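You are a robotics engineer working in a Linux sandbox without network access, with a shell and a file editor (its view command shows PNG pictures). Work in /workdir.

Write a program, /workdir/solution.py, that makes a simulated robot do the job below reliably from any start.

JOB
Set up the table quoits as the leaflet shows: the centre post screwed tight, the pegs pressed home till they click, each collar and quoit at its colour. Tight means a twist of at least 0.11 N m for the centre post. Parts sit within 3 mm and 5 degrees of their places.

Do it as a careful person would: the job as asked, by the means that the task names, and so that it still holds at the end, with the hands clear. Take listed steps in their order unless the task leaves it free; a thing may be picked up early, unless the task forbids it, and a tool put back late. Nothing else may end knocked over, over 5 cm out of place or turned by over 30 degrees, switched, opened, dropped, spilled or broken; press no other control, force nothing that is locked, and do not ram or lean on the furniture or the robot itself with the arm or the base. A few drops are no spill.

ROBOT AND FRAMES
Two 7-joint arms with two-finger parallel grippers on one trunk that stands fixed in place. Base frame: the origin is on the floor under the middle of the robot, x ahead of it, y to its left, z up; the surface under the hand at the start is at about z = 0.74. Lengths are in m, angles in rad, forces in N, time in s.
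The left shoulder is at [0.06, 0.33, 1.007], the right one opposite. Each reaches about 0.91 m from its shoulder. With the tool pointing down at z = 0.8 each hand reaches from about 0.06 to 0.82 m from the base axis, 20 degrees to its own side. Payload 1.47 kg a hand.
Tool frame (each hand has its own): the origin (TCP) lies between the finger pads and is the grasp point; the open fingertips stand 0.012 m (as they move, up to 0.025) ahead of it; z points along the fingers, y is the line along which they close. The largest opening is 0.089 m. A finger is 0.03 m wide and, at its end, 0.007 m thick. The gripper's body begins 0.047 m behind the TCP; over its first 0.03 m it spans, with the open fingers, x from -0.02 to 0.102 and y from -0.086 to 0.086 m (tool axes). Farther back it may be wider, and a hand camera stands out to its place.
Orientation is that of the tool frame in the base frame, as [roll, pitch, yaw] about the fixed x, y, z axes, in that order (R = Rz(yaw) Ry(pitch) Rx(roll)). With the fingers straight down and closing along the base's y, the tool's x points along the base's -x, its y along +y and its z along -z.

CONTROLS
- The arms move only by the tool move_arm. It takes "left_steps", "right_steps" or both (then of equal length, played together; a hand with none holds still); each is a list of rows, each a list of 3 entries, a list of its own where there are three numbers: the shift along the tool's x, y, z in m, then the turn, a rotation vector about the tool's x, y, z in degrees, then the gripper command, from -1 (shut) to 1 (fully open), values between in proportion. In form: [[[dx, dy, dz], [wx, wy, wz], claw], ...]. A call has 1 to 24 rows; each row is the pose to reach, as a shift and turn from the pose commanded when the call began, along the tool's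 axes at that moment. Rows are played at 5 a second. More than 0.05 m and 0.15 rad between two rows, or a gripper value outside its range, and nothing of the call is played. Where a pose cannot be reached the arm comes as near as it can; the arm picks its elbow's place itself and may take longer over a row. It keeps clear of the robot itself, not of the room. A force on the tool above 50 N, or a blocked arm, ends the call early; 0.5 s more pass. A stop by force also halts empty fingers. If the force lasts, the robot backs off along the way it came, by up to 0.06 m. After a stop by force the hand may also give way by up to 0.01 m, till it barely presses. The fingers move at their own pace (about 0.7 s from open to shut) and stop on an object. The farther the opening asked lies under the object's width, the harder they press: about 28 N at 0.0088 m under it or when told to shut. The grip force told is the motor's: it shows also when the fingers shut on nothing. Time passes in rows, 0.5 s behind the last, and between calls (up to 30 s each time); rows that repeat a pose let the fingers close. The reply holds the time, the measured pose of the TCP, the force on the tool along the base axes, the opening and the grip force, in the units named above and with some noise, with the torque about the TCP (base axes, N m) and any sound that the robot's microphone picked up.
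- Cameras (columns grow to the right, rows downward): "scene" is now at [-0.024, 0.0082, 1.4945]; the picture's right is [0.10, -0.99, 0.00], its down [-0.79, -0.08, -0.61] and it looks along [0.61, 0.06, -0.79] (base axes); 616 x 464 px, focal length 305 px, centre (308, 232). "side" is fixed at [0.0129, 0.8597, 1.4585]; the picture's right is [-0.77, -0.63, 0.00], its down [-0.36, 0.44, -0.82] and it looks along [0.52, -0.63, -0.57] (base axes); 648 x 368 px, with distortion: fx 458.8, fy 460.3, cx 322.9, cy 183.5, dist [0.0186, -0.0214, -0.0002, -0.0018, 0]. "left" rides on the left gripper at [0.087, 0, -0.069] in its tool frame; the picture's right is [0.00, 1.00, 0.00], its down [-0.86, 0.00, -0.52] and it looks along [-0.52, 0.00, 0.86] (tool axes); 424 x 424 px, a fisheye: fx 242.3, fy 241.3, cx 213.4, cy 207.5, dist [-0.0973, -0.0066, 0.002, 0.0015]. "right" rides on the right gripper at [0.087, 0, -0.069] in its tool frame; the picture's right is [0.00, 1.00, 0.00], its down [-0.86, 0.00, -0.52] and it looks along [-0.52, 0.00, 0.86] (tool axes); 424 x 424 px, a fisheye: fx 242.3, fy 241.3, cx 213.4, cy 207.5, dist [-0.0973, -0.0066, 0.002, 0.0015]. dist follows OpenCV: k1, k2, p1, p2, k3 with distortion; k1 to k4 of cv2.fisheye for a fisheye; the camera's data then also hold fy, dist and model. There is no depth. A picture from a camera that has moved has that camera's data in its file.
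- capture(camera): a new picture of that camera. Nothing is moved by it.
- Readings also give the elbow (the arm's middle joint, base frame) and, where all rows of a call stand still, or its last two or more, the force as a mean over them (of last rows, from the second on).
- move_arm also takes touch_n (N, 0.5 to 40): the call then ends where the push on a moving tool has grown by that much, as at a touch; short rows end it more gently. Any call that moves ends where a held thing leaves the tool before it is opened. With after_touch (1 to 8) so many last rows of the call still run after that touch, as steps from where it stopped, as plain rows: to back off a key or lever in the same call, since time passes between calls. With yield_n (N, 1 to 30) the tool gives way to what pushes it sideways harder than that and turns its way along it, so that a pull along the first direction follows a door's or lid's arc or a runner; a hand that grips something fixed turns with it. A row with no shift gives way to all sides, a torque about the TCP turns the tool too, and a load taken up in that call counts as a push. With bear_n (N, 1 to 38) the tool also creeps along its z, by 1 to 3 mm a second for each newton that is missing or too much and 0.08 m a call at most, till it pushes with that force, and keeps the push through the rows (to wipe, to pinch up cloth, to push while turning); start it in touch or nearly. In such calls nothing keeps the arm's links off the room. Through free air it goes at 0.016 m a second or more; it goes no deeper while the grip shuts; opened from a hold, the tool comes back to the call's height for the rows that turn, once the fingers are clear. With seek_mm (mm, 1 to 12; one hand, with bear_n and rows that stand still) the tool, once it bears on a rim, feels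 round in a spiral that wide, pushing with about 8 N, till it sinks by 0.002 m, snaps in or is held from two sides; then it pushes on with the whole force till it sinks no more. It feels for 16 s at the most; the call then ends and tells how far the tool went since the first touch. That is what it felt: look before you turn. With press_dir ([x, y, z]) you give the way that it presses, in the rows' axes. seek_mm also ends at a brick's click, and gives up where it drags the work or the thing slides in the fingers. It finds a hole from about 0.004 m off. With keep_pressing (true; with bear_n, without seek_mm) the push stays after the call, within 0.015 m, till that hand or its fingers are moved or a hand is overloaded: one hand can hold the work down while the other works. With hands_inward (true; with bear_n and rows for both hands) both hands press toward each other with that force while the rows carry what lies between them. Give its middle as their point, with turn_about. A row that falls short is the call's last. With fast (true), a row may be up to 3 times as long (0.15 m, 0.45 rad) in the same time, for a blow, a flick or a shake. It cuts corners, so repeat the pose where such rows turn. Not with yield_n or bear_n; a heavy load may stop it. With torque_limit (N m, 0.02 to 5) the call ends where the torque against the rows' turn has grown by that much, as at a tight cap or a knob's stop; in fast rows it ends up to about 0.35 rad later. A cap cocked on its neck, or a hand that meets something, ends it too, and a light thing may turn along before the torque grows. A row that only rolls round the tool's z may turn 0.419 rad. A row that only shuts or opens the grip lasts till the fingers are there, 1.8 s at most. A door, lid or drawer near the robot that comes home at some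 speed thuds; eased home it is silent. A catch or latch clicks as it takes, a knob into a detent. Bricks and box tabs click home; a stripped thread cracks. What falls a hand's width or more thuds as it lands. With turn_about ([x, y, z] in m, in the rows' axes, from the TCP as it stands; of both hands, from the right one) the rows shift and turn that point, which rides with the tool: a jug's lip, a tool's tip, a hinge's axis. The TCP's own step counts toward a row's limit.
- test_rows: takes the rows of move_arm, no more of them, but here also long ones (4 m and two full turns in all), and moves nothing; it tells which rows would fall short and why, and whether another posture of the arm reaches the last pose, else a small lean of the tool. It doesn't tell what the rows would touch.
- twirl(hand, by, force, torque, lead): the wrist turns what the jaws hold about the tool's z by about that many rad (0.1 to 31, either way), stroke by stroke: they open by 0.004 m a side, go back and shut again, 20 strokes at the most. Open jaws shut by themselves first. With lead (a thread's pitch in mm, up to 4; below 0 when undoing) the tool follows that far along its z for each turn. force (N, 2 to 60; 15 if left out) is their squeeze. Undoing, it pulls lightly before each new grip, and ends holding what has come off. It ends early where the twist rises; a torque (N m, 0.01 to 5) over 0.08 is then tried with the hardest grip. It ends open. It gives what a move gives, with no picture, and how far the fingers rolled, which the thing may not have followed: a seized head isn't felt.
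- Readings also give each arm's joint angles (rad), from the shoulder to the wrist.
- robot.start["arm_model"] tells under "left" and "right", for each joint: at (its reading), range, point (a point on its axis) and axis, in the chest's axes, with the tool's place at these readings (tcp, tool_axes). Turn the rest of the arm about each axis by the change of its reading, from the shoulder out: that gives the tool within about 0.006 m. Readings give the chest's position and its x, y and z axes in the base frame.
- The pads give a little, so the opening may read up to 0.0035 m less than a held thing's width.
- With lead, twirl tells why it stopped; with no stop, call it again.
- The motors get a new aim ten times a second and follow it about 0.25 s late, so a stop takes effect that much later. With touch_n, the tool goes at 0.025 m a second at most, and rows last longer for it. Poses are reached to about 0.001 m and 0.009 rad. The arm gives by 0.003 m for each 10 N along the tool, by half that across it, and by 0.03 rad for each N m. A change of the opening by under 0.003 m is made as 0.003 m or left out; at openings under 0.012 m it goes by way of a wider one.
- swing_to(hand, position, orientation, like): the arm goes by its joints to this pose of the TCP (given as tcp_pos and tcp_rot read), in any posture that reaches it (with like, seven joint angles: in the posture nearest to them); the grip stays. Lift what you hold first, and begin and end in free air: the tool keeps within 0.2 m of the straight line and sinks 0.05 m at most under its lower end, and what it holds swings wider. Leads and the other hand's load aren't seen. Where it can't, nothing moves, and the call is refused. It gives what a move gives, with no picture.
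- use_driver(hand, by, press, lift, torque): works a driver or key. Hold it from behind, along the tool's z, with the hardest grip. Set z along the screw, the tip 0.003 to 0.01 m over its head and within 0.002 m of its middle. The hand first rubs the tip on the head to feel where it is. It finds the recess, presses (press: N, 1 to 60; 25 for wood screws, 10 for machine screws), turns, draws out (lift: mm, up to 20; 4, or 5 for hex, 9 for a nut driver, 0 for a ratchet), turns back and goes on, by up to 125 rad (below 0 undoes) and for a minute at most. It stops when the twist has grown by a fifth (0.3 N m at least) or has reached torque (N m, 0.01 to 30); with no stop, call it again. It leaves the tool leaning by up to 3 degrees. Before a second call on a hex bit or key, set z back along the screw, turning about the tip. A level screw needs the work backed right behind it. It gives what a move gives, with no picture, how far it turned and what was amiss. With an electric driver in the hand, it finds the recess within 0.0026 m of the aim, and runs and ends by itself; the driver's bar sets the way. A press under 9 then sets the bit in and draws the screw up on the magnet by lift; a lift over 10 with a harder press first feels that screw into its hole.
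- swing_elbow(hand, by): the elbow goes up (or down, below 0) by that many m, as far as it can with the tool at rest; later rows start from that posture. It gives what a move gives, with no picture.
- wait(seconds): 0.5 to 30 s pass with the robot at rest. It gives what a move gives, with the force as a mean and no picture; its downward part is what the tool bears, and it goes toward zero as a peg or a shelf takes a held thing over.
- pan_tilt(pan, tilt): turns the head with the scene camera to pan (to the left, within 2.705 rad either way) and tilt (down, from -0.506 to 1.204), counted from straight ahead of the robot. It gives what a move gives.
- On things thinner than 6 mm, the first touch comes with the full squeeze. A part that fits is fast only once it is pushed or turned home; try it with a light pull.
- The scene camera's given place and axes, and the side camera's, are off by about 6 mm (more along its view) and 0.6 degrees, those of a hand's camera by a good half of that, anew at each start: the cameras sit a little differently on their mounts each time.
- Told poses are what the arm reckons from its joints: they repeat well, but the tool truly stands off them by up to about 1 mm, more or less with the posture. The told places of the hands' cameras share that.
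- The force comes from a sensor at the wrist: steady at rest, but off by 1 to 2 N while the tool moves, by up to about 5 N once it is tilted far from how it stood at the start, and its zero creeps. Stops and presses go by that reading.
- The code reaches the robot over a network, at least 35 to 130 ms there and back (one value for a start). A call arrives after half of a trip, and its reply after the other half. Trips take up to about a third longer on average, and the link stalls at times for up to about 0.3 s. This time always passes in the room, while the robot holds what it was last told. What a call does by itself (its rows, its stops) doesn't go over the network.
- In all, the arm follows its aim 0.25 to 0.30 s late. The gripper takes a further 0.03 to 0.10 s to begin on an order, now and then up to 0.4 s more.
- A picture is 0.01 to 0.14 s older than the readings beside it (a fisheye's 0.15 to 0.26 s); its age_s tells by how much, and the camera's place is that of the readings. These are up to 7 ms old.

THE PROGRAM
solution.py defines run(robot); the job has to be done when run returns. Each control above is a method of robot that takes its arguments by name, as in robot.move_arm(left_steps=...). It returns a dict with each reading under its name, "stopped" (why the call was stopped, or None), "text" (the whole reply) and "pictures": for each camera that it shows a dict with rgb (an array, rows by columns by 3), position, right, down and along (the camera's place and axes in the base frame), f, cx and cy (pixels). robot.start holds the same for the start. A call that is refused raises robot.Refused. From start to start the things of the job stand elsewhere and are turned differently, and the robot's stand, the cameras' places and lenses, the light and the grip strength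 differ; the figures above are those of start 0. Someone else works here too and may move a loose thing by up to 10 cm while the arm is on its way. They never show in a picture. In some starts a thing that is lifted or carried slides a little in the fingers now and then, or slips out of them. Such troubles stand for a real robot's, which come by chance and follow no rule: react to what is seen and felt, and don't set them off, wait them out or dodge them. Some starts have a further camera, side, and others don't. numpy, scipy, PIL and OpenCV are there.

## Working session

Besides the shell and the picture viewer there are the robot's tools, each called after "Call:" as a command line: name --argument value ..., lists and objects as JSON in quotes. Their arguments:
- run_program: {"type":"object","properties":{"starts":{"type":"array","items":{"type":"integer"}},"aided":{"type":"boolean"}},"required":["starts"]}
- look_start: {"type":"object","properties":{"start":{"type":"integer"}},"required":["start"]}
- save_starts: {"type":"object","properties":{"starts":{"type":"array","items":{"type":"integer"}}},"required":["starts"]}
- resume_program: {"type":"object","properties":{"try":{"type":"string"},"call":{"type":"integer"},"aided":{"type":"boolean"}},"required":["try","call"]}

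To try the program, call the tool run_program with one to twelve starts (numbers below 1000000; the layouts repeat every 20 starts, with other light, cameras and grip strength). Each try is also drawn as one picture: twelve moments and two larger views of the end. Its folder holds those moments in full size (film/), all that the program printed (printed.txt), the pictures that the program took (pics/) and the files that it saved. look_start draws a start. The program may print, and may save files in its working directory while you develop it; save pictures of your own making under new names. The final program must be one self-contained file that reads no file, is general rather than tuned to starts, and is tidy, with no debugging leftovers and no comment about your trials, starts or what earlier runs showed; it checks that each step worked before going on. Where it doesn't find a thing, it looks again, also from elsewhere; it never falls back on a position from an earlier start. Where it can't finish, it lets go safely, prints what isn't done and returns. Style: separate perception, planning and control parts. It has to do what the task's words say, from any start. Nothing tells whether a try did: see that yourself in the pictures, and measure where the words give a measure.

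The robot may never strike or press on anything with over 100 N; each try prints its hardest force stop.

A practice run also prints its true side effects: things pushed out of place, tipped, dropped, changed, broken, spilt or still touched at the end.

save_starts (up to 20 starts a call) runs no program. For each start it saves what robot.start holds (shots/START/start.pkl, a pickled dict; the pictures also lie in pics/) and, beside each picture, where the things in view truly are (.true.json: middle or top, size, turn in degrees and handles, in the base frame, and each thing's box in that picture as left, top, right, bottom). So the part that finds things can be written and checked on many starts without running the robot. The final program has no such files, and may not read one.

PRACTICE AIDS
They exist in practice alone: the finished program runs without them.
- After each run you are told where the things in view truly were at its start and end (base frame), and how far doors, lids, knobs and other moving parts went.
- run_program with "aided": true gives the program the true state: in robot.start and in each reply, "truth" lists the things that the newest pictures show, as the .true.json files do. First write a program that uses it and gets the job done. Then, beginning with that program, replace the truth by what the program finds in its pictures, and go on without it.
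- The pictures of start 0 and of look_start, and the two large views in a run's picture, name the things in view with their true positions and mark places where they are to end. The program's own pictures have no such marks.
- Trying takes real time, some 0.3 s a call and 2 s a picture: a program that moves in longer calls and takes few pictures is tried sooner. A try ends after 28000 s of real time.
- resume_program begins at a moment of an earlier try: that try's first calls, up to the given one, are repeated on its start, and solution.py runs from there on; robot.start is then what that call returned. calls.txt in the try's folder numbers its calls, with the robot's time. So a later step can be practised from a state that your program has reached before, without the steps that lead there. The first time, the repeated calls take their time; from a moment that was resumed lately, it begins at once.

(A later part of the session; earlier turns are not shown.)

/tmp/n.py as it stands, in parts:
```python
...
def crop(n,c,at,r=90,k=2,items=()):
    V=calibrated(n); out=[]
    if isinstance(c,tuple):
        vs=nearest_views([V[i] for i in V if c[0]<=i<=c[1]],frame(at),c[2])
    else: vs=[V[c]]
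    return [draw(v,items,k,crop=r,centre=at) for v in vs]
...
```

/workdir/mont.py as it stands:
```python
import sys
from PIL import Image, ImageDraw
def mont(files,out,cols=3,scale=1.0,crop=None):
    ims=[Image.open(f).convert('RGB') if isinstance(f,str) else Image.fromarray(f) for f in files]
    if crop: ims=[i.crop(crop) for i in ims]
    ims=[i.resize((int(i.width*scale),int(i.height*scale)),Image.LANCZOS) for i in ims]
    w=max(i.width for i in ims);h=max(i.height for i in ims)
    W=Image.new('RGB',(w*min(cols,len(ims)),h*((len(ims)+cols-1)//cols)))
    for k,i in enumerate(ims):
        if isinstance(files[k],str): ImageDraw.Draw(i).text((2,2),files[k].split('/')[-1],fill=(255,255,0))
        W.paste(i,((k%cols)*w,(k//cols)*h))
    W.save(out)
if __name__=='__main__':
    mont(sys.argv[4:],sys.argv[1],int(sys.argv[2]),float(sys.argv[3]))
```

Call:
run_program --starts '[75,60,61,59,62,63]' --aided true

```text
start 75: the program ran to its end; ended at 852 s after 504 calls; force stops 0; side effects: none; picture: runs/025_start75/film.png
truly, at the start (base frame, m): lower cross bar middle [0.605, 0.0, 0.757], turned -90.0 degrees; upper cross bar middle [0.475, 0.315, 0.758], turned -90.0 degrees; red collar middle [0.59, 0.258, 0.754], turned 0.0 degrees; red quoit middle [0.618, -0.451, 0.753], turned -6.0 degrees; blue collar middle [0.578, 0.457, 0.752], turned 104.0 degrees; blue quoit middle [0.492, -0.27, 0.753], turned 147.0 degrees; yellow collar middle [0.56, 0.207, 0.754], turned -90.0 degrees; yellow quoit middle [0.613, -0.337, 0.753], turned -101.0 degrees; green collar middle [0.56, 0.315, 0.754], turned -90.0 degrees; green quoit middle [0.486, -0.369, 0.753], turned -46.0 degrees; white collar middle [0.6, 0.37, 0.754], turned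 -136.0 degrees; white quoit middle [0.629, -0.254, 0.753], turned -101.0 degrees; centre post middle [0.645, 0.21, 0.79], turned -90.0 degrees; peg middle [0.645, 0.415, 0.788], turned -90.0 degrees; peg middle [0.645, 0.365, 0.788], turned -90.0 degrees; peg middle [0.645, 0.315, 0.788], turned -90.0 degrees
truly, at the end (base frame, m): lower cross bar middle [0.602, -0.001, 0.757], turned -90.0 degrees; upper cross bar middle [0.602, -0.002, 0.75], turned 0.0 degrees; red collar middle [0.603, 0.088, 0.767], turned -9.0 degrees; red quoit middle [0.602, 0.088, 0.766], turned 43.0 degrees; blue collar middle [0.601, -0.091, 0.767], turned 160.0 degrees; blue quoit middle [0.602, -0.092, 0.766], turned 158.0 degrees; yellow collar middle [0.512, -0.001, 0.766], turned -108.0 degrees; yellow quoit middle [0.513, -0.001, 0.765], turned -62.0 degrees; green collar middle [0.691, -0.002, 0.766], turned -19.0 degrees; green quoit middle [0.692, -0.002, 0.765], turned -115.0 degrees; white collar middle [0.602, -0.002, 0.766], turned -168.0 degrees; white quoit middle [0.601, -0.002, 0.766], turned -82.0 degrees; centre post middle [0.602, -0.001, 0.802], turned -138.0 degrees; peg middle [0.603, 0.089, 0.785], turned -121.0 degrees; peg middle [0.512, -0.001, 0.785], turned -180.0 degrees; peg middle [0.691, -0.002, 0.785], turned -170.0 degrees
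Setback while trying to put on the white quoit: the white quoit is not in sight.
The table quoits are set up.
calls 504 t 852.1 cpu 40

start 60: the program ran to its end; ended at 880 s after 497 calls; force stops 0; side effects: none; picture: runs/025_start60/film.png
truly, at the start (base frame, m): lower cross bar middle [0.605, 0.05, 0.757], turned -90.0 degrees; upper cross bar middle [0.455, 0.389, 0.758], turned -94.0 degrees; red collar middle [0.564, 0.32, 0.754], turned -171.0 degrees; red quoit middle [0.658, -0.381, 0.753], turned -100.0 degrees; blue collar middle [0.607, 0.594, 0.746], turned -118.0 degrees; blue quoit middle [0.475, -0.208, 0.753], turned -51.0 degrees; yellow collar middle [0.542, 0.254, 0.754], turned -88.0 degrees; yellow quoit middle [0.592, -0.265, 0.753], turned -66.0 degrees; green collar middle [0.539, 0.362, 0.754], turned -88.0 degrees; green quoit middle [0.43, -0.323, 0.751], turned -94.0 degrees; white collar middle [0.538, 0.416, 0.754], turned -88.0 degrees; white quoit middle [0.557, -0.188, 0.753], turned -66.0 degrees; centre post middle [0.627, 0.259, 0.79], turned -88.0 degrees; peg middle [0.622, 0.464, 0.788], turned -88.0 degrees; peg middle [0.623, 0.414, 0.788], turned -88.0 degrees; peg middle [0.624, 0.364, 0.788], turned -88.0 degrees
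truly, at the end (base frame, m): lower cross bar middle [0.602, 0.055, 0.757], turned -92.0 degrees; upper cross bar middle [0.602, 0.055, 0.75], turned -1.0 degrees; red collar middle [0.605, 0.145, 0.767], turned 168.0 degrees; red quoit middle [0.605, 0.146, 0.766], turned -111.0 degrees; blue collar middle [0.6, -0.034, 0.767], turned 172.0 degrees; blue quoit middle [0.601, -0.036, 0.766], turned -42.0 degrees; yellow collar middle [0.512, 0.058, 0.766], turned -108.0 degrees; yellow quoit middle [0.513, 0.058, 0.765], turned -18.0 degrees; green collar middle [0.692, 0.053, 0.766], turned 96.0 degrees; green quoit middle [0.693, 0.054, 0.765], turned 45.0 degrees; white collar middle [0.602, 0.055, 0.766], turned -135.0 degrees; white quoit middle [0.603, 0.056, 0.766], turned 74.0 degrees; centre post middle [0.602, 0.055, 0.802], turned -128.0 degrees; peg middle [0.605, 0.145, 0.785], turned -121.0 degrees; peg middle [0.512, 0.057, 0.785], turned -169.0 degrees; peg middle [0.692, 0.053, 0.785], turned 160.0 degrees
The table quoits are set up.
calls 497 t 879.7 cpu 38

start 61: the program ran to its end; ended at 504 s after 199 calls; force stops 0; side effects: none; picture: runs/025_start61/film.png
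truly, at the start (base frame, m): lower cross bar middle [0.655, 0.0, 0.757], turned -90.0 degrees; upper cross bar middle [0.737, 0.463, 0.756], turned -92.0 degrees; red collar middle [0.605, 0.264, 0.754], turned -90.0 degrees; red quoit middle [0.729, -0.421, 0.753], turned -8.0 degrees; blue collar middle [0.659, 0.507, 0.746], turned -65.0 degrees; blue quoit middle [0.493, -0.274, 0.753], turned -95.0 degrees; yellow collar middle [0.582, 0.208, 0.754], turned -113.0 degrees; yellow quoit middle [0.623, -0.363, 0.753], turned -82.0 degrees; green collar middle [0.604, 0.318, 0.754], turned -90.0 degrees; green quoit middle [0.51, -0.364, 0.753], turned -139.0 degrees; white collar middle [0.627, 0.372, 0.754], turned 28.0 degrees; white quoit middle [0.603, -0.254, 0.753], turned 96.0 degrees; centre post middle [0.69, 0.213, 0.79], turned -90.0 degrees; peg middle [0.688, 0.418, 0.788], turned -90.0 degrees; peg middle [0.689, 0.368, 0.788], turned -90.0 degrees; peg middle [0.689, 0.318, 0.788], turned -90.0 degrees
truly, at the end (base frame, m): lower cross bar middle [0.655, 0.0, 0.757], turned -90.0 degrees; upper cross bar middle [0.737, 0.462, 0.755], turned -90.0 degrees; red collar middle [0.605, 0.264, 0.754], turned -89.0 degrees; red quoit middle [0.729, -0.421, 0.753], turned -8.0 degrees; blue collar middle [0.659, 0.507, 0.746], turned -65.0 degrees; blue quoit middle [0.493, -0.274, 0.753], turned -95.0 degrees; yellow collar middle [0.582, 0.208, 0.754], turned -113.0 degrees; yellow quoit middle [0.623, -0.363, 0.753], turned -82.0 degrees; green collar middle [0.604, 0.318, 0.754], turned -89.0 degrees; green quoit middle [0.51, -0.364, 0.753], turned -139.0 degrees; white collar middle [0.627, 0.372, 0.754], turned 28.0 degrees; white quoit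 middle [0.603, -0.254, 0.753], turned 96.0 degrees; centre post middle [0.69, 0.213, 0.79], turned -89.0 degrees; peg middle [0.688, 0.418, 0.788], turned -89.0 degrees; peg middle [0.689, 0.368, 0.788], turned -89.0 degrees; peg middle [0.689, 0.318, 0.788], turned -89.0 degrees
Setback while trying to lay the upper bar: the fingers shut to 0.0396 m on the upper bar.
Setback while trying to lay the upper bar: the fingers shut to 0.0396 m on the upper bar.
Setback while trying to lay the upper bar: the fingers shut to 0.0396 m on the upper bar.
Setback while trying to lay the upper bar: the fingers shut to 0.0396 m on the upper bar.
Setback while trying to lay the upper bar: no hand can take the upper bar.
Setback while trying to lay the upper bar: the fingers shut to 0.0396 m on the upper bar.
Setback while trying to lay the upper bar: no hand can take the upper bar.
Stopped: 7 attempts to lay the upper bar have failed.
Not done: lay the upper bar; stand the centre post on the cross; screw the centre post tight; put in the peg for blue; press home the peg for blue; put in the peg for green; press home the peg for green; put in the peg for yellow; press home the peg for yellow; put in the peg for red; press home the peg for red; put on the blue collar; put on the green collar; put on the yellow collar; put on the red collar; put on the white collar; put on the blue quoit; put on the green quoit; put on the yellow quoit; put on the red quoit; put on the white quoit.
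calls 199 t 503.7 cpu 96

start 59: the program ran to its end; ended at 1234 s after 639 calls; force stops 0; side effects: none; picture: runs/025_start59/film.png
truly, at the start (base frame, m): lower cross bar middle [0.655, 0.1, 0.757], turned -90.0 degrees; upper cross bar middle [0.448, 0.242, 0.75], turned 93.0 degrees; red collar middle [0.563, 0.365, 0.754], turned -56.0 degrees; red quoit middle [0.639, -0.382, 0.752], turned 155.0 degrees; blue collar middle [0.62, 0.655, 0.746], turned 142.0 degrees; blue quoit middle [0.488, -0.125, 0.753], turned -72.0 degrees; yellow collar middle [0.591, 0.299, 0.754], turned 3.0 degrees; yellow quoit middle [0.656, -0.241, 0.753], turned -165.0 degrees; green collar middle [0.636, 0.409, 0.754], turned -86.0 degrees; green quoit middle [0.467, -0.258, 0.753], turned -70.0 degrees; white collar middle [0.61, 0.469, 0.754], turned -90.0 degrees; white quoit middle [0.588, -0.142, 0.753], turned 56.0 degrees; centre post middle [0.695, 0.31, 0.79], turned -90.0 degrees; peg middle [0.695, 0.515, 0.788], turned -90.0 degrees; peg middle [0.695, 0.465, 0.788], turned -90.0 degrees; peg middle [0.695, 0.415, 0.788], turned -90.0 degrees
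truly, at the end (base frame, m): lower cross bar middle [0.646, 0.1, 0.757], turned -95.0 degrees; upper cross bar middle [0.646, 0.1, 0.75], turned -5.0 degrees; red collar middle [0.653, 0.189, 0.767], turned -82.0 degrees; red quoit middle [0.654, 0.19, 0.766], turned 149.0 degrees; blue collar middle [0.639, 0.011, 0.767], turned 78.0 degrees; blue quoit middle [0.638, 0.011, 0.766], turned -37.0 degrees; yellow collar middle [0.556, 0.107, 0.766], turned -25.0 degrees; yellow quoit middle [0.557, 0.107, 0.765], turned -131.0 degrees; green collar middle [0.736, 0.092, 0.766], turned 150.0 degrees; green quoit middle [0.734, 0.092, 0.765], turned -85.0 degrees; white collar middle [0.646, 0.101, 0.766], turned -144.0 degrees; white quoit middle [0.646, 0.099, 0.766], turned 81.0 degrees; centre post middle [0.646, 0.1, 0.802], turned -132.0 degrees; peg middle [0.653, 0.19, 0.785], turned -128.0 degrees; peg middle [0.556, 0.108, 0.785], turned -120.0 degrees; peg middle [0.736, 0.092, 0.786], turned -164.0 degrees
Setback while trying to put on the yellow collar: the yellow collar is not where it was.
Setback while trying to put on the yellow collar: the fingers touched something above the yellow collar.
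Setback while trying to put on the yellow collar: the fingers touched something above the yellow collar.
Setback while trying to put on the yellow collar: the fingers touched something above the yellow collar.
Setback while trying to put on the yellow collar: the fingers touched something above the yellow collar.
Setback while trying to put on the yellow collar: the yellow collar did not go in.
The table quoits are set up.
calls 639 t 1233.6 cpu 73

start 62: the program ran to its end; ended at 861 s after 491 calls; force stops 0; side effects: none; picture: runs/025_start62/film.png
truly, at the start (base frame, m): lower cross bar middle [0.655, 0.15, 0.757], turned -90.0 degrees; upper cross bar middle [0.512, 0.483, 0.758], turned -100.0 degrees; red collar middle [0.586, 0.415, 0.754], turned -100.0 degrees; red quoit middle [0.631, -0.277, 0.753], turned 76.0 degrees; blue collar middle [0.571, 0.684, 0.746], turned 123.0 degrees; blue quoit middle [0.557, -0.085, 0.753], turned -29.0 degrees; yellow collar middle [0.576, 0.361, 0.754], turned -100.0 degrees; yellow quoit middle [0.655, -0.186, 0.753], turned -22.0 degrees; green collar middle [0.595, 0.468, 0.754], turned -100.0 degrees; green quoit middle [0.531, -0.204, 0.753], turned -52.0 degrees; white collar middle [0.605, 0.521, 0.754], turned -100.0 degrees; white quoit middle [0.694, -0.067, 0.753], turned 128.0 degrees; centre post middle [0.66, 0.349, 0.79], turned -100.0 degrees; peg middle [0.697, 0.551, 0.788], turned -100.0 degrees; peg middle [0.688, 0.502, 0.788], turned -100.0 degrees; peg middle [0.679, 0.453, 0.788], turned -100.0 degrees
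truly, at the end (base frame, m): lower cross bar middle [0.653, 0.16, 0.757], turned -92.0 degrees; upper cross bar middle [0.652, 0.16, 0.75], turned -2.0 degrees; red collar middle [0.656, 0.25, 0.767], turned -124.0 degrees; red quoit middle [0.657, 0.248, 0.766], turned 53.0 degrees; blue collar middle [0.649, 0.07, 0.767], turned 80.0 degrees; blue quoit middle [0.65, 0.07, 0.766], turned -11.0 degrees; yellow collar middle [0.563, 0.163, 0.766], turned -180.0 degrees; yellow quoit middle [0.564, 0.162, 0.765], turned -24.0 degrees; green collar middle [0.742, 0.156, 0.766], turned 156.0 degrees; green quoit middle [0.743, 0.156, 0.765], turned -34.0 degrees; white collar middle [0.653, 0.16, 0.766], turned -117.0 degrees; white quoit middle [0.652, 0.159, 0.766], turned 156.0 degrees; centre post middle [0.653, 0.16, 0.802], turned -139.0 degrees; peg middle [0.656, 0.25, 0.786], turned -131.0 degrees; peg middle [0.562, 0.163, 0.785], turned -158.0 degrees; peg middle [0.742, 0.156, 0.785], turned -146.0 degrees
The table quoits are set up.
calls 491 t 861.4 cpu 36

start 63: the program ran to its end; ended at 855 s after 491 calls; force stops 0; side effects: none; picture: runs/025_start63/film.png
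truly, at the start (base frame, m): lower cross bar middle [0.655, 0.1, 0.757], turned -90.0 degrees; upper cross bar middle [0.53, 0.407, 0.758], turned -88.0 degrees; red collar middle [0.586, 0.361, 0.754], turned 30.0 degrees; red quoit middle [0.618, -0.367, 0.753], turned -52.0 degrees; blue collar middle [0.601, 0.592, 0.746], turned -9.0 degrees; blue quoit middle [0.475, -0.174, 0.753], turned -74.0 degrees; yellow collar middle [0.645, 0.298, 0.754], turned -61.0 degrees; yellow quoit middle [0.632, -0.228, 0.753], turned 54.0 degrees; green collar middle [0.615, 0.41, 0.754], turned -88.0 degrees; green quoit middle [0.535, -0.253, 0.753], turned -81.0 degrees; white collar middle [0.641, 0.46, 0.754], turned -121.0 degrees; white quoit middle [0.586, -0.145, 0.753], turned 8.0 degrees; centre post middle [0.704, 0.308, 0.79], turned -88.0 degrees; peg middle [0.697, 0.512, 0.788], turned -88.0 degrees; peg middle [0.699, 0.463, 0.788], turned -88.0 degrees; peg middle [0.7, 0.413, 0.788], turned -88.0 degrees
truly, at the end (base frame, m): lower cross bar middle [0.64, 0.102, 0.757], turned -93.0 degrees; upper cross bar middle [0.64, 0.102, 0.75], turned -3.0 degrees; red collar middle [0.645, 0.193, 0.767], turned 13.0 degrees; red quoit middle [0.646, 0.193, 0.766], turned -67.0 degrees; blue collar middle [0.635, 0.013, 0.767], turned -73.0 degrees; blue quoit middle [0.635, 0.012, 0.766], turned -58.0 degrees; yellow collar middle [0.55, 0.108, 0.766], turned -91.0 degrees; yellow quoit middle [0.551, 0.108, 0.765], turned 85.0 degrees; green collar middle [0.729, 0.097, 0.766], turned 158.0 degrees; green quoit middle [0.729, 0.097, 0.765], turned -55.0 degrees; white collar middle [0.64, 0.103, 0.766], turned -151.0 degrees; white quoit middle [0.64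, 0.102, 0.766], turned 35.0 degrees; centre post middle [0.64, 0.102, 0.802], turned -125.0 degrees; peg middle [0.645, 0.192, 0.786], turned -123.0 degrees; peg middle [0.55, 0.107, 0.785], turned -162.0 degrees; peg middle [0.729, 0.097, 0.786], turned -172.0 degrees
The table quoits are set up.
calls 491 t 854.9 cpu 38
```

```bash
cd /workdir && cat tr.sh; head -c 5000 runs/025_start61/trace.txt; ls runs/025_start61/pics | head -60; cat /tmp/n.py
```

```text
#!/bin/bash
# tr.sh RUN(021_36) from to
awk -v a=${2:-0} -v b=${3:-99999} '$1>=a && $1<=b' /workdir/runs/${1/_/_start}/trace.txt | sed 's/np.float64//g; s/array//g' | cut -c1-${W:-170}
5 t17      . swing right [-0.564, -0.391, -0.017, 2.33, -0.012, 1.208, -0.574] 
20 t46   cross True [0.6538 0.0018 0.75  ] y0.3 l0.0 m0.72/212 | err [-1.2  1.8 -0. ] y-90.0 T0
20 t46   leaflet [ 0.8272 -0.2448  0.74  ] [0.9192 0.2166 1.02  ] trays 0.139
30 t68   calib 5 [ 3.8 -2.4 -5.6] [-1.   0.6 -3.7] [0.6543 0.0005 0.75  ] y0.2 l0.0 0.91 | err [-0.7  0.5  0. ] y-90.0 T0
33 t79      . swing left [-0.567, -0.393, -0.017, 2.334, -0.003, 1.203, -0.585] 
43 t99   calib 5 [-0.1 -1.3 -3.2] [-1.2  2.5  3.9] [0.6553 0.0007 0.75  ] y0.1 l0.0 0.86 | err [ 0.3  0.7 -0. ] y-90.0 T0
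43 t99   leaflet [ 0.8286 -0.2175  0.74  ] [0.9286 0.2452 1.02  ] trays 0.141
43 t99   found upper bar [0.7374 0.4632 0.7553] y-91.7 l15.1 | err [ 0.4  0.2 -0.7] y-92.0 T16
43 t99   found centre post [0.6894 0.2141 0.7901] y-0.0 l0.1 | err [-0.6  1.1  0.1] y-90.0 T0
43 t99   found peg for blue [0.6891 0.2692 0.7882] y0.0 l0.0 | -
43 t99   found peg for green [0.6886 0.3191 0.788 ] y-0.0 l0.1 | err [-0.4  1.1  0. ] y-90.0 T0
43 t99   found peg for yellow [0.6889 0.3691 0.7881] y0.0 l0.1 | err [-0.1  1.1  0.1] y-90.0 T0
43 t99   found peg for red [0.6883 0.4193 0.7878] y0.0 l0.1 | err [ 0.3  1.3 -0.2] y-90.0 T0
43 t99   found blue collar [0.6586 0.5077 0.7465] y-0.0 l0.0 | err [-0.4  0.7  0.5] y-65.0 T0
43 t99   found green collar [0.6038 0.318  0.7545] y0.0 l0.0 | err [-0.2  0.   0.5] y-90.0 T0
43 t99   found yellow collar [0.5816 0.2078 0.7545] y0.0 l0.0 | err [-0.4 -0.2  0.5] y-113.0 T0
43 t99   found red collar [0.6045 0.2637 0.7545] y0.1 l0.0 | err [-0.5 -0.3  0.5] y-90.0 T0
43 t99   found white collar [0.6266 0.3721 0.7545] y0.0 l0.0 | err [-0.4  0.1  0.5] y28.0 T0
43 t99   found blue quoit [ 0.4929 -0.2741  0.7535] y0.0 l0.0 | err [-0.1 -0.1  0.5] y-95.0 T0
43 t99   found green quoit [ 0.51   -0.3638  0.7535] y-0.0 l0.0 | err [0.  0.2 0.5] y-139.0 T0
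43 t99   found yellow quoit [ 0.6239 -0.3632  0.7535] y0.0 l0.0 | err [ 0.9 -0.2  0.5] y-82.0 T0
43 t99   found red quoit [ 0.7303 -0.4207  0.7535] y0.0 l0.0 | err [1.3 0.3 0.5] y-8.0 T0
43 t99   found white quoit [ 0.6035 -0.2534  0.7535] y0.0 l0.0 | err [0.5 0.6 0.5] y96.0 T0
43 t99   dt 9.9
43 t99   transfer upper bar None dt 0.0
43 t99 RELAY upper bar
43 t99   transfer upper bar ('left', array([ 0.5  ,  0.041,  0.765, -1.571,  0.   , -0.   ]), 0.048, np.float64(0.91)) dt 0.1
43 t99   transfer upper bar None dt 0.1
43 t99   transfer upper bar ('right', array([ 0.5  , -0.041,  0.765,  1.571,  0.   , -0.   ]), 0.048, np.float64(0.91)) dt 0.1
43 t99   transfer upper bar ('left', array([ 0.739,  0.504,  0.77 , -1.601, -0.017,  0.019]), 0.048, np.float64(3.65)) dt 0.1
43 t99 FETCH upper bar
43 t99   transfer upper bar ('left', array([ 0.739,  0.504,  0.77 , -1.601, -0.017,  0.019]), 0.048, np.float64(3.65)) dt 0.1
45 t118      . swing right [-0.562, -0.391, -0.019, 2.328, -0.007, 1.206, -0.574] 
47 t122   track upper bar True [0.7373 0.4631 0.7556] y-91.6 l15.0 m0.97/611 3 | err [ 0.3  0.1 -0.4] y-92.0 T16
47 t122   transfer upper bar ('left', array([ 0.738,  0.504,  0.77 , -1.599, -0.014,  0.017]), 0.048, np.float64(3.61)) dt 0.1
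48 t123      . l  [0.7339, 0.5043, 0.8814] F [0.5, 0.3, 0.0] Tz 0.01 w 0.0484 
50 t126   track upper bar True [0.7371 0.4631 0.7556] y-91.6 l15.2 m0.92/571 3 | err [ 0.1  0.1 -0.4] y-92.0 T16
52 t129      . l {'touch_n': 4} [0.7379, 0.5051, 0.7704] F [0.7, 0.3, 0.2] Tz 0.01 w 0.0484 
53 t131      . l  [0.7379, 0.5051, 0.7705] F [0.9, 0.4, 0.1] Tz 0.02 w 0.0396 
53 t131 SETBACK the fingers shut to 0.0396 m on the upper bar
54 t132      . l  [0.7379, 0.5051, 0.7705] F [0.8, 0.4, 0.2] Tz 0.01 w 0.0516 
56 t138 SURVEY upper bar
71 t168   cross True [0.6551 0.0006 0.75  ] y0.1 l0.0 m0.75/212 | err [ 0.1  0.6 -0. ] y-90.0 T0
71 t168   leaflet [ 0.8283 -0.2342  0.74  ] [0.9283 0.2284 1.02  ] trays 0.141
71 t168   found upper bar [0.7371 0.463  0.7555] y-91.2 l15.6 | err [ 0.1 -0.  -0.5] y-91.0 T16
71 t168   found centre post [0.6895 0.2142 0.79  ] y-0.0 l0.1 | err [-0.5  1.2 -0. ] y-90.0 T0
71 t168   found peg for blue [0.689  0.2693 0.7882] y-0.0 l0.1 | -
71 t168   found peg for green [0.6885 0.3193 0.7882] y-0.0 l0.1 | err [-0.5  1.3  0.2] y-90.0 T0
71 t168   found peg for yellow [0.6887 0.3691 0.7881] y0.0 l0.0 | err [-0.3  1.1  0.1] y-90.0 T0
71 t168   found peg for red [0.6882 0.4191 0.788 ] y0.0 l0.1 | err [ 0.2  1.1 -0. ] y-90.0 T0
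71 t168   found blue collar [0.6586 0.5074 0.7465] y0.0 l0.0 | err [-0.4  0.4  0.5] y-65.0 T0
71 t168   found green collar [0.6039 0.318  0.7545] y-0.0 l0.0 | err [-0.1  0.   0.5] y-90.0 T0
71 t168   found yellow collar [0.5816 0.2078 0.7545] y0.0 l0.0 | err [-0.4 -0.2  0.5] y-113.0 T0
71 t168   found red collar [0.6046 0.2638 0.7545] y0.1 l0.0 | err [-0.4 -0.2  0.5] y-90.0 T0
71 t168   found white collar [0.6266 0.3721 0.7545] y-0.0 l0.0 | err [-0.4  0.1  0.5] y28.0 T0
71 t168   found blue quoit [ 0.4926 -0.2742  0.7535] y0.0 l0.0 | err [-0.4 -0.2  0.5] y-95.0 T0
71 t168   found green quoit [ 0.5098 -0.364   0.7535] y-0.0 l0.0 | err [-000_left.json
000_left.png
000_right.json
000_right.png
000_scene.json
000_scene.png
000_side.json
000_side.png
010_right.json
010_right.png
012_right.json
012_right.png
017_left.json
017_left.png
019_left.json
019_left.png
022_left.json
022_left.png
025_left.json
025_left.png
027_left.json
027_left.png
030_left.json
030_left.png
032_left.json
032_left.png
035_left.json
035_left.png
037_left.json
037_left.png
040_left.json
040_left.png
048_right.json
048_right.png
050_right.json
050_right.png
053_right.json
053_right.png
055_right.json
055_right.png
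058_right.json
058_right.png
064_left.json
064_left.png
067_left.json
067_left.png
077_right.json
077_right.png
080_right.json
080_right.png
083_left.json
083_left.png
086_left.json
086_left.png
088_left.json
088_left.png
091_left.json
091_left.png
093_left.json
093_left.png
import sys; sys.path.insert(0,'/workdir')
from dev import *
def crop(n,c,at,r=90,k=2,items=()):
    V=calibrated(n); out=[]
    if isinstance(c,tuple):
        vs=nearest_views([V[i] for i in V if c[0]<=i<=c[1]],frame(at),c[2])
    else: vs=[V[c]]
    return [draw(v,items,k,crop=r,centre=at) for v in vs]
if __name__=='__main__':
    ims=crop('024_54',(60,76,3),(.68,.27,.77))+crop('024_55',199,(.644,.2664,.788),items=[(PEG,frame((.644,.2664,.788)))])+crop('024_55',(200,215,2),(.644,.2664,.788))+crop('024_58',349,(.59,.095,.76))+crop('024_58',(332,347,2),(.59,.095,.76),60,3)
    mont(ims,'/tmp/m.png',3,1)
```

View /workdir/runs/025_start61/film.png

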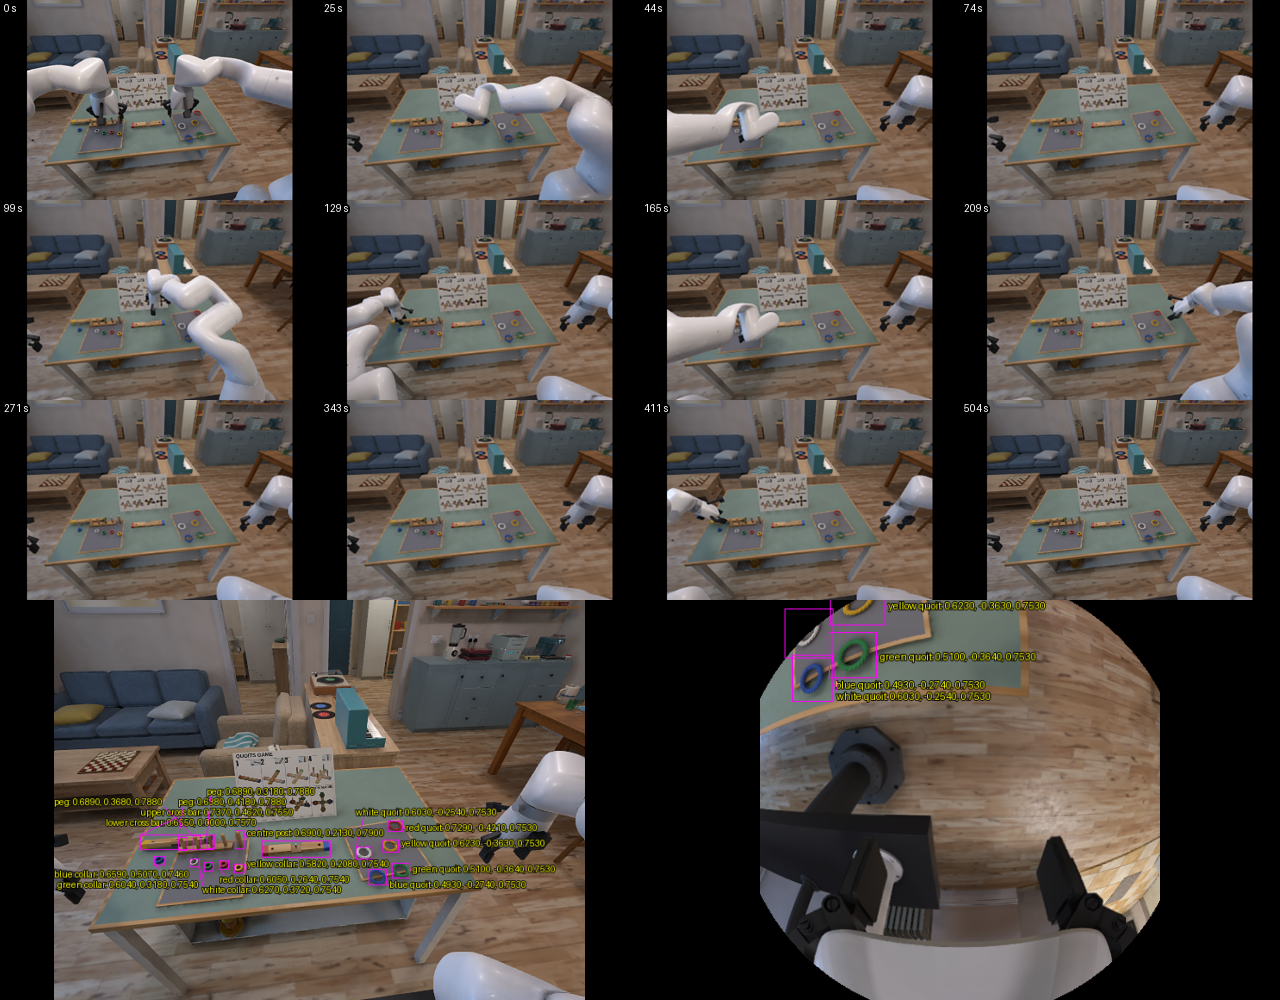

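```bash
cd /workdir && cat dev.py; cat replay.py; python3 - <<'E'
import sys; sys.path.insert(0,'/tmp')
from n import *
ims=crop('025_61',47,(.737,.463,.755),200,1)+crop('025_61',50,(.737,.463,.755),200,1)
mont(ims,'/tmp/m.png',2,1.3)
E
```

```text
import pickle, json, glob, time, sys
import numpy as np, cv2
from PIL import Image
from replay import *
from mont import mont
np.set_printoptions(precision=4,suppress=True,linewidth=200)
def draw(view,items=(),scale=2,spheres=NO_SPHERES,crop=None,centre=None,marks=True):
    im=cv2.resize(np.clip(view.rgb*150,0,255).astype(np.uint8),None,fx=scale,fy=scale,interpolation=cv2.INTER_CUBIC)
    allp=[]
    for shape,pose in items:
        for g in shape.edges(apply(inverse(pose),view.pose[:3,3])):
            if not len(g[1]): continue
            X=apply(pose,g[1]); s=view.sees(X,spheres)
            for uv,k in zip(view.project(X),s):
                if marks: cv2.circle(im,tuple(int(round(v)) for v in (uv+.5)*scale-.5),1,(255,0,255) if k else (90,90,255),-1)
                allp.append(uv)
        if marks:
            e=Edges(view,shape,pose,2,spheres)
            for uv in e.targets: cv2.circle(im,tuple(int(round(v)) for v in (uv+.5)*scale-.5),1,(0,255,0),-1)
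    if crop:
        c=(np.clip(np.mean(allp,0) if centre is None else view.project(np.array(centre)),crop,424-crop)*scale).astype(int); r=int(crop*scale); im=im[c[1]-r:c[1]+r,c[0]-r:c[0]+r]
    return im
def ps(T): return '%s yaw %.1f lean %.1f'%(T[:3,3],np.degrees(yaw_of(T)),np.degrees(lean_of(T)))
def gray(a): return np.repeat(np.clip(a*255,0,255).astype(np.uint8)[...,None],3,2)
def top(a): return np.ascontiguousarray(a[::-1,::-1])
def run_views(n):
    """views of a run with calibrated cameras"""
    j=replay(n,45); V=views(n,{h:j.arms[h].camera for h in HANDS}); return j,V
import re
def calibrated(n):
    """views of a run with cameras calibrated as in the run (independent of the present code)"""
    cams={h:Camera() for h in HANDS}; V=views(n,cams)
    for l in open(folder(n)+'/trace.txt'):
        m=re.match(r'(\d+) t\d+ +calib \d+ \[(.*?)\] \[(.*?)\]',l)
        if m: V[int(m[1])].camera.mount=frame(np.array(m[2].split(),float)/1000,np.array(m[3].split(),float)/1000)
    return V
def events(n,pat):
    for l in open(folder(n)+'/trace.txt'):
        m=re.match(r'(\d+) t\d+ +'+pat,l)
        if m: yield int(m[1]),m,l
def nums(s): return np.array(s.split(),float)
_V={}
def survey(f):
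    d=pickle.load(open('/workdir/surv/%s.pkl'%f,'rb'))
    if d['run'] not in _V: _V.clear(); _V[d['run']]=calibrated(d['run'])
    V=_V[d['run']]
    for v in V.values(): v.scores={}
    vs=[V[i] for i in d['calls']]; S=Scene(); S.move_cross(d['cross'])
    for p in S.parts:
        if p.name in d['seated']: S.book(p,True)
    T={}
    for v in vs:
        for t in v.truth or []:
            if not any(u['name']==t['name'] and (t['name']!='peg' or np.linalg.norm(np.subtract(u['centre'],t['centre']))<.01) for u in T.values()): T[len(T)]=t
    return S,vs,list(T.values()),[V[i] for i in sorted(V)[:7]]
def mosaic(P,z=TRAY+.007):
    L=P._lookup(z); w=[x[1]**3 for x in L]; w=np.array(w); w=w/(w.sum(0)+1e-9)
    return np.clip(150*sum(sample(v.rgb,px)*k[...,None] for v,(px,_),k in zip(P.views,L,w)),0,255).astype(np.uint8)
"""replay.py RUN [upto]: run the current code against a run's recorded replies."""
import sys, pickle, glob, numpy as np
from PIL import Image
import dbg
from dbg import *
class Done(BaseException): pass
def folder(n): return glob.glob('/workdir/runs/'+(n.replace('_','_start').rjust(0) if isinstance(n,str) and '_' in n else '%03d_*'%int(n)))[0]
_files={}
def picture(f,i,c,p):
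    if f not in _files:
        log=pickle.load(open(f+'/log.pkl','rb'))[1]
        names=sorted((n for n in glob.glob(f+'/pics/*.png') if '/000_' not in n),key=lambda n:int(n.split('/')[-1].split('_')[0]))
        calls=[k for k,e in enumerate(log,1) if e[0]=='capture']
        if len(names)!=len(calls): print('picture count differs',len(names),len(calls))
        _files[f]=dict(zip(calls,names))
    return dict(p,rgb=np.array(Image.open(_files[f][i]).convert('RGB')))
class Fake:
    class Refused(Exception): pass
    def __init__(s,n,upto=None):
        s.f=folder(n); s.start,s.log=pickle.load(open(s.f+'/log.pkl','rb')); s.i=0; s.upto=upto or len(s.log)
    def __getattr__(s,name):
        def f(**k):
            if s.i>=s.upto: raise Done()
            n,a,r=s.log[s.i]; s.i+=1
            if n!=name or set(a)!=set(k): print('DIVERGED at',s.i,n,list(a),name,list(k)); raise Done()
            if isinstance(r,str): raise s.Refused(r)
            return dict(r,pictures={c:picture(s.f,s.i,c,p) for c,p in r['pictures'].items()})
        return f
def replay(n,upto=None,echo=False):
    dbg._STATE['echo']=echo; dbg._LOG.clear()
    try: dbg._run(dbg._Rec(Fake(n,upto)))
    except Done: pass
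    return dbg._STATE['job']
def views(n,cams=None):
    """{call: (View, truth)} of a run"""
    f=folder(n); last,log=pickle.load(open(f+'/log.pkl','rb')); cams=cams or {h:Camera() for h in HANDS}; out={}
    for i,(name,k,r) in enumerate(log,1):
        if isinstance(r,str): continue
        if 'left_tcp_pos' in r: last=r
        if name=='capture' and k['camera'] in HANDS:
            h=k['camera']; T=frame(last[h+'_tcp_pos']); T[:3,:3]=Rotation.from_euler('xyz',last[h+'_tcp_rot']).as_matrix()
            v=View(picture(f,i,h,r['pictures'][h]),cams[h],T,last[h+'_gripper_width']); v.hand=h; t=r.get('truth'); v.truth=t['things'] if isinstance(t,dict) else t; out[i]=v
    return out
if __name__=='__main__': replay(sys.argv[1],int(sys.argv[2]) if len(sys.argv)>2 else None,True)
```

View /tmp/m.png

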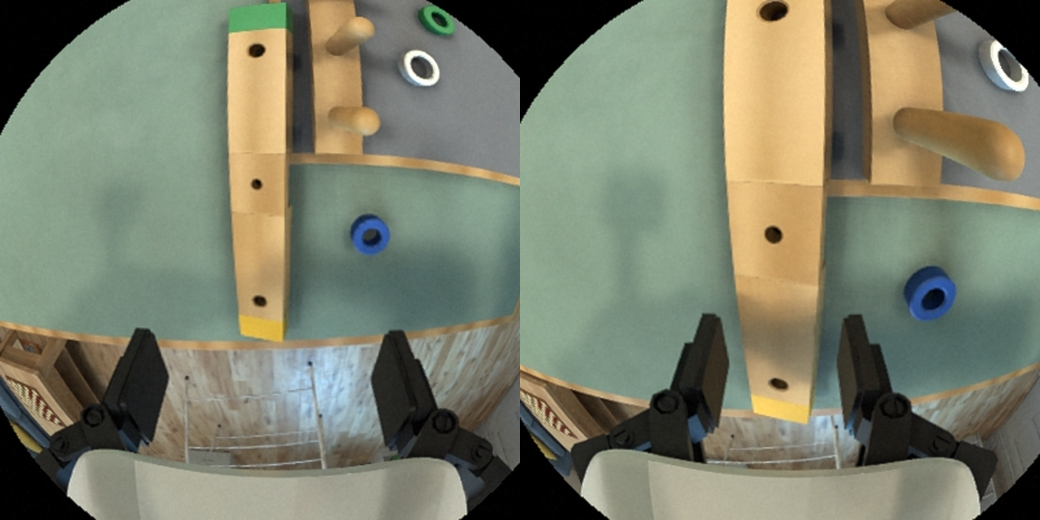

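```bash
cd /workdir && grep -n "yellow collar" runs/025_start59/trace.txt | sed 's/np.float64//g; s/array//g' | cut -c1-170 | head -70; grep "white quoit" runs/025_start75/trace.txt | cut -c1-170
```

```text
17:44 t100   found yellow collar [0.5911 0.298  0.7545] y0.0 l0.0 | err [ 0.1 -1.   0.5] y3.0 T0
278:313 t554   transfer yellow collar ('left', ([ 0.591,  0.298,  0.773,  0.   , -0.   , -0.   ]), 0.041, (0.0)) dt 0.1
279:313 t554 FETCH yellow collar
280:313 t554   transfer yellow collar ('left', ([ 0.591,  0.298,  0.773,  0.   , -0.   , -0.   ]), 0.041, (0.0)) dt 0.1
281:315 t557   track yellow collar True [0.5907 0.2977 0.7545] y-0.1 l0.0 m1.00/237 3 | err [-0.3 -1.3  0.5] y2.0 T0
282:315 t557   transfer yellow collar ('left', ([ 0.591,  0.298,  0.773, -0.001, -0.   ,  0.   ]), 0.041, (0.0)) dt 0.1
284:318 t560   track yellow collar False [0.5907 0.2977 0.7545] y-0.1 l0.0 m0.05/80 3 | -
285:318 t560 SETBACK the yellow collar is not where it was
286:320 t565 SURVEY yellow collar
291:335 t595   found yellow collar [0.6759 0.3156 0.7545] y0.0 l0.0 | err [ 0.9 -1.4  0.5] y11.0 T0
300:335 t595   transfer yellow collar ('left', ([ 0.676,  0.316,  0.773,  1.048, -0.   , -0.   ]), 0.041, (0.06)) dt 0.1
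301:335 t595 FETCH yellow collar
302:335 t595   transfer yellow collar ('left', ([ 0.676,  0.316,  0.773,  1.048, -0.   , -0.   ]), 0.041, (0.06)) dt 0.1
303:337 t603   track yellow collar True [0.6755 0.3155 0.7545] y0.1 l0.0 m1.00/238 3 | err [ 0.5 -1.5  0.5] y11.0 T0
304:337 t603   transfer yellow collar ('left', ([ 0.676,  0.315,  0.773,  1.048, -0.   , -0.   ]), 0.041, (0.06)) dt 0.1
306:340 t606   track yellow collar True [0.6753 0.3154 0.7545] y0.0 l0.0 m1.00/238 3 | err [ 0.3 -1.6  0.5] y11.0 T0
308:342 t610 SETBACK the fingers touched something above the yellow collar
310:345 t619 SURVEY yellow collar
316:361 t650   found yellow collar [0.6748 0.3161 0.7545] y0.0 l0.0 | err [ 0.8 -0.9  0.5] y11.0 T0
325:361 t650   transfer yellow collar ('left', ([ 0.675,  0.316,  0.773,  1.397, -0.   , -0.   ]), 0.041, (0.1)) dt 0.1
326:361 t650 FETCH yellow collar
327:361 t650   transfer yellow collar ('left', ([ 0.675,  0.316,  0.773,  1.397, -0.   , -0.   ]), 0.041, (0.1)) dt 0.1
328:363 t659   track yellow collar True [0.6746 0.316  0.7545] y-0.1 l0.0 m1.00/238 3 | err [ 0.6 -1.   0.5] y11.0 T0
329:363 t659   transfer yellow collar ('left', ([ 0.675,  0.316,  0.773,  1.395, -0.   , -0.   ]), 0.041, (0.1)) dt 0.1
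331:366 t662   track yellow collar True [0.6745 0.3159 0.7545] y-0.1 l0.0 m0.99/238 3 | err [ 0.5 -1.1  0.5] y11.0 T0
333:368 t665 SETBACK the fingers touched something above the yellow collar
335:371 t674 SURVEY yellow collar
340:386 t704   found yellow collar [0.6751 0.316  0.7545] y0.0 l0.0 | err [ 1.1 -1.   0.5] y11.0 T0
349:386 t704   transfer yellow collar ('left', ([ 0.675,  0.316,  0.773, -1.744, -0.   , -0.   ]), 0.041, (0.15)) dt 0.1
350:386 t704 FETCH yellow collar
351:386 t704   transfer yellow collar ('left', ([ 0.675,  0.316,  0.773, -1.744, -0.   , -0.   ]), 0.041, (0.15)) dt 0.1
352:389 t716   track yellow collar True [0.6748 0.3161 0.7545] y-0.0 l0.0 m1.00/238 3 | err [ 0.8 -0.9  0.5] y11.0 T0
353:389 t716   transfer yellow collar ('left', ([ 0.675,  0.316,  0.773, -1.746,  0.   , -0.   ]), 0.041, (0.15)) dt 0.1
355:392 t720   track yellow collar True [0.6743 0.3162 0.7545] y-0.1 l0.0 m0.98/238 3 | err [ 0.3 -0.8  0.5] y11.0 T0
357:394 t723 SETBACK the fingers touched something above the yellow collar
359:397 t733 SURVEY yellow collar
365:413 t764   found yellow collar [0.673  0.3161 0.7545] y0.1 l0.0 | err [ 1.  -0.9  0.5] y11.0 T0
374:413 t764   transfer yellow collar ('left', ([ 0.673,  0.316,  0.773, -2.093, -0.   , -0.   ]), 0.041, (0.33)) dt 0.1
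375:413 t764 FETCH yellow collar
376:413 t764   transfer yellow collar ('left', ([ 0.673,  0.316,  0.773, -2.093, -0.   , -0.   ]), 0.041, (0.33)) dt 0.1
377:416 t777   track yellow collar True [0.6727 0.3163 0.7545] y-0.1 l0.0 m1.00/238 3 | err [ 0.7 -0.7  0.5] y11.0 T0
378:416 t777   transfer yellow collar ('left', ([ 0.673,  0.316,  0.773, -2.096,  0.   , -0.   ]), 0.041, (0.34)) dt 0.1
380:419 t780   track yellow collar True [0.6724 0.3165 0.7545] y-0.3 l0.0 m0.98/238 3 | err [ 0.4 -0.5  0.5] y11.0 T0
382:421 t784 SETBACK the fingers touched something above the yellow collar
384:424 t794 SURVEY yellow collar
389:439 t824   found yellow collar [0.6728 0.316  0.7545] y0.1 l0.0 | err [ 0.8 -1.   0.5] y11.0 T0
398:439 t824   transfer yellow collar ('left', ([ 0.673,  0.313,  0.775, -1.395, -0.137, -0.024]), 0.041, (0.46)) dt 0.3
399:439 t824 FETCH yellow collar
400:439 t824   transfer yellow collar ('left', ([ 0.673,  0.313,  0.775, -1.395, -0.137, -0.024]), 0.041, (0.46)) dt 0.3
401:441 t835   track yellow collar True [0.6726 0.3162 0.7545] y0.1 l0.0 m1.00/238 3 | err [ 0.6 -0.8  0.5] y11.0 T0
402:441 t835   transfer yellow collar ('left', ([ 0.673,  0.313,  0.775, -1.395, -0.137, -0.024]), 0.041, (0.48)) dt 0.3
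404:444 t838   track yellow collar True [0.6725 0.3164 0.7545] y0.1 l0.0 m1.00/237 3 | err [ 0.5 -0.6  0.5] y11.0 T0
407:448 t845   INHAND yellow collar [-8.   0.1 -0.9 -0.1] F [-0.3, -0.4, 0.4]
408:449 t845   held yellow collar 0.04 | [-0.2  1.2  7.4] l6.5 m0.81/57 true [-8.   0.1 -0.9 -0.1] at [ 0.67  0.31  0.8  -1.39 -0.14 -0.03]
409:451 t850   held yellow collar 0.00 | [-0.   1.4  7.5] l8.0 m0.73/56 true [-8.   0.1 -0.9 -0.1] at [ 0.56  0.1   0.89 -1.62 -0.14  0.01]
412:456 t874   SLIDE yellow collar [-8.7  0.1 -1.  12.9] F [0.3, 0.3, 8.4]
414:457 t891   SLIDE yellow collar [-7.7  0.4 -0.7 14.8] F [-0.8, -1.6, 8.2]
416:457 t891 SETBACK the yellow collar did not go in
418:460 t899   SLIDE yellow collar [-8.4  0.1 -1.8 -2. ] F [-0.2, -0.1, 0.2]
422:463 t905   SLIDE yellow collar [-8.  -0.2 -0.8 14.1] F [-0.4, -0.3, 0.2]
424:467 t914   held yellow collar 0.19 | [-0.1  1.2  9.1] l9.6 m0.33/55 true [-8.  -0.2 -0.8 14.1] at [ 0.56  0.1   0.89 -1.61 -0.14  0.01]
427:472 t934   SLIDE yellow collar [-8.7  0.1 -1.3 11.7] F [-1.1, -0.2, 0.8]
429:473 t943   SLIDE yellow collar [-7.8 -0.2 -2.5  1.7] F [-0.2, 0.4, 1.7]
433:476 t946   seated yellow collar True 1 [-0.4 -0.1  0. ] l0.0 m0.77/56 | err [-0.4 -1.3  0.5] y-25.0 T0
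44 t98   found white quoit None 
450 t732 SETBACK the white quoit is not in sight
451 t737 SURVEY white quoit
467 t767   found white quoit [ 0.6287 -0.2559  0.7562] y0.0 l1.1 | err [-0.3 -1.9  3.2] y-101.0 T0
467 t767   transfer white quoit ('right', array([ 0.628, -0.257,  0.778,  1.226,  0.542, -0.211]), 0.071, np.float64(0.1)) dt 1.5
467 t767 FETCH white quoit
467 t767   transfer white quoit ('right', array([ 0.628, -0.257,  0.778,  1.226,  0.542, -0.211]), 0.071, np.float64(0.1)) dt 1.5
471 t784   track white quoit True [ 0.629  -0.256   0.7535] y-0.0 l0.0 m0.86/360 3 | err [ 0.  -2.   0.5] y-101.0 T0
471 t784   transfer white quoit ('right', array([ 0.629, -0.257,  0.775,  1.222,  0.558, -0.203]), 0.071, np.float64(0.58)) dt 1.2
474 t788   track white quoit True [ 0.6289 -0.2559  0.7535] y0.0 l0.0 m0.86/360 3 | err [-0.1 -1.9  0.5] y-101.0 T0
478 t795   INHAND white quoit [ 1.5 -0.7  1.7 -0.1] F [0.7, -0.7, 0.4]
479 t795   held white quoit 0.90 | [-0.  -0.2  0. ] l0.9 m0.90/110 true [ 1.5 -0.7  1.7 -0.1] at [ 0.63 -0.26  0.8   1.22  0.56 -0.2 ]
481 t800   held white quoit 0.82 | [-0.2 -0.1 -0.1] l0.0 m0.82/110 true [ 1.5 -0.7  1.7 -0.1] at [ 0.6  -0.    0.89  1.56  0.59 -0.  ]
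489 t810   seated white quoit True 1 [-0.8 -0.3  0. ] l0.0 m0.98/104 | err [ 0.7 -1.6 -0.5] y-82.0 T0
502 t844   seated white quoit True 3 [-0.9 -1.1  0. ] l0.0 m0.93/298 | err [ 0.1 -1.4 -0.5] y-82.0 T0
```

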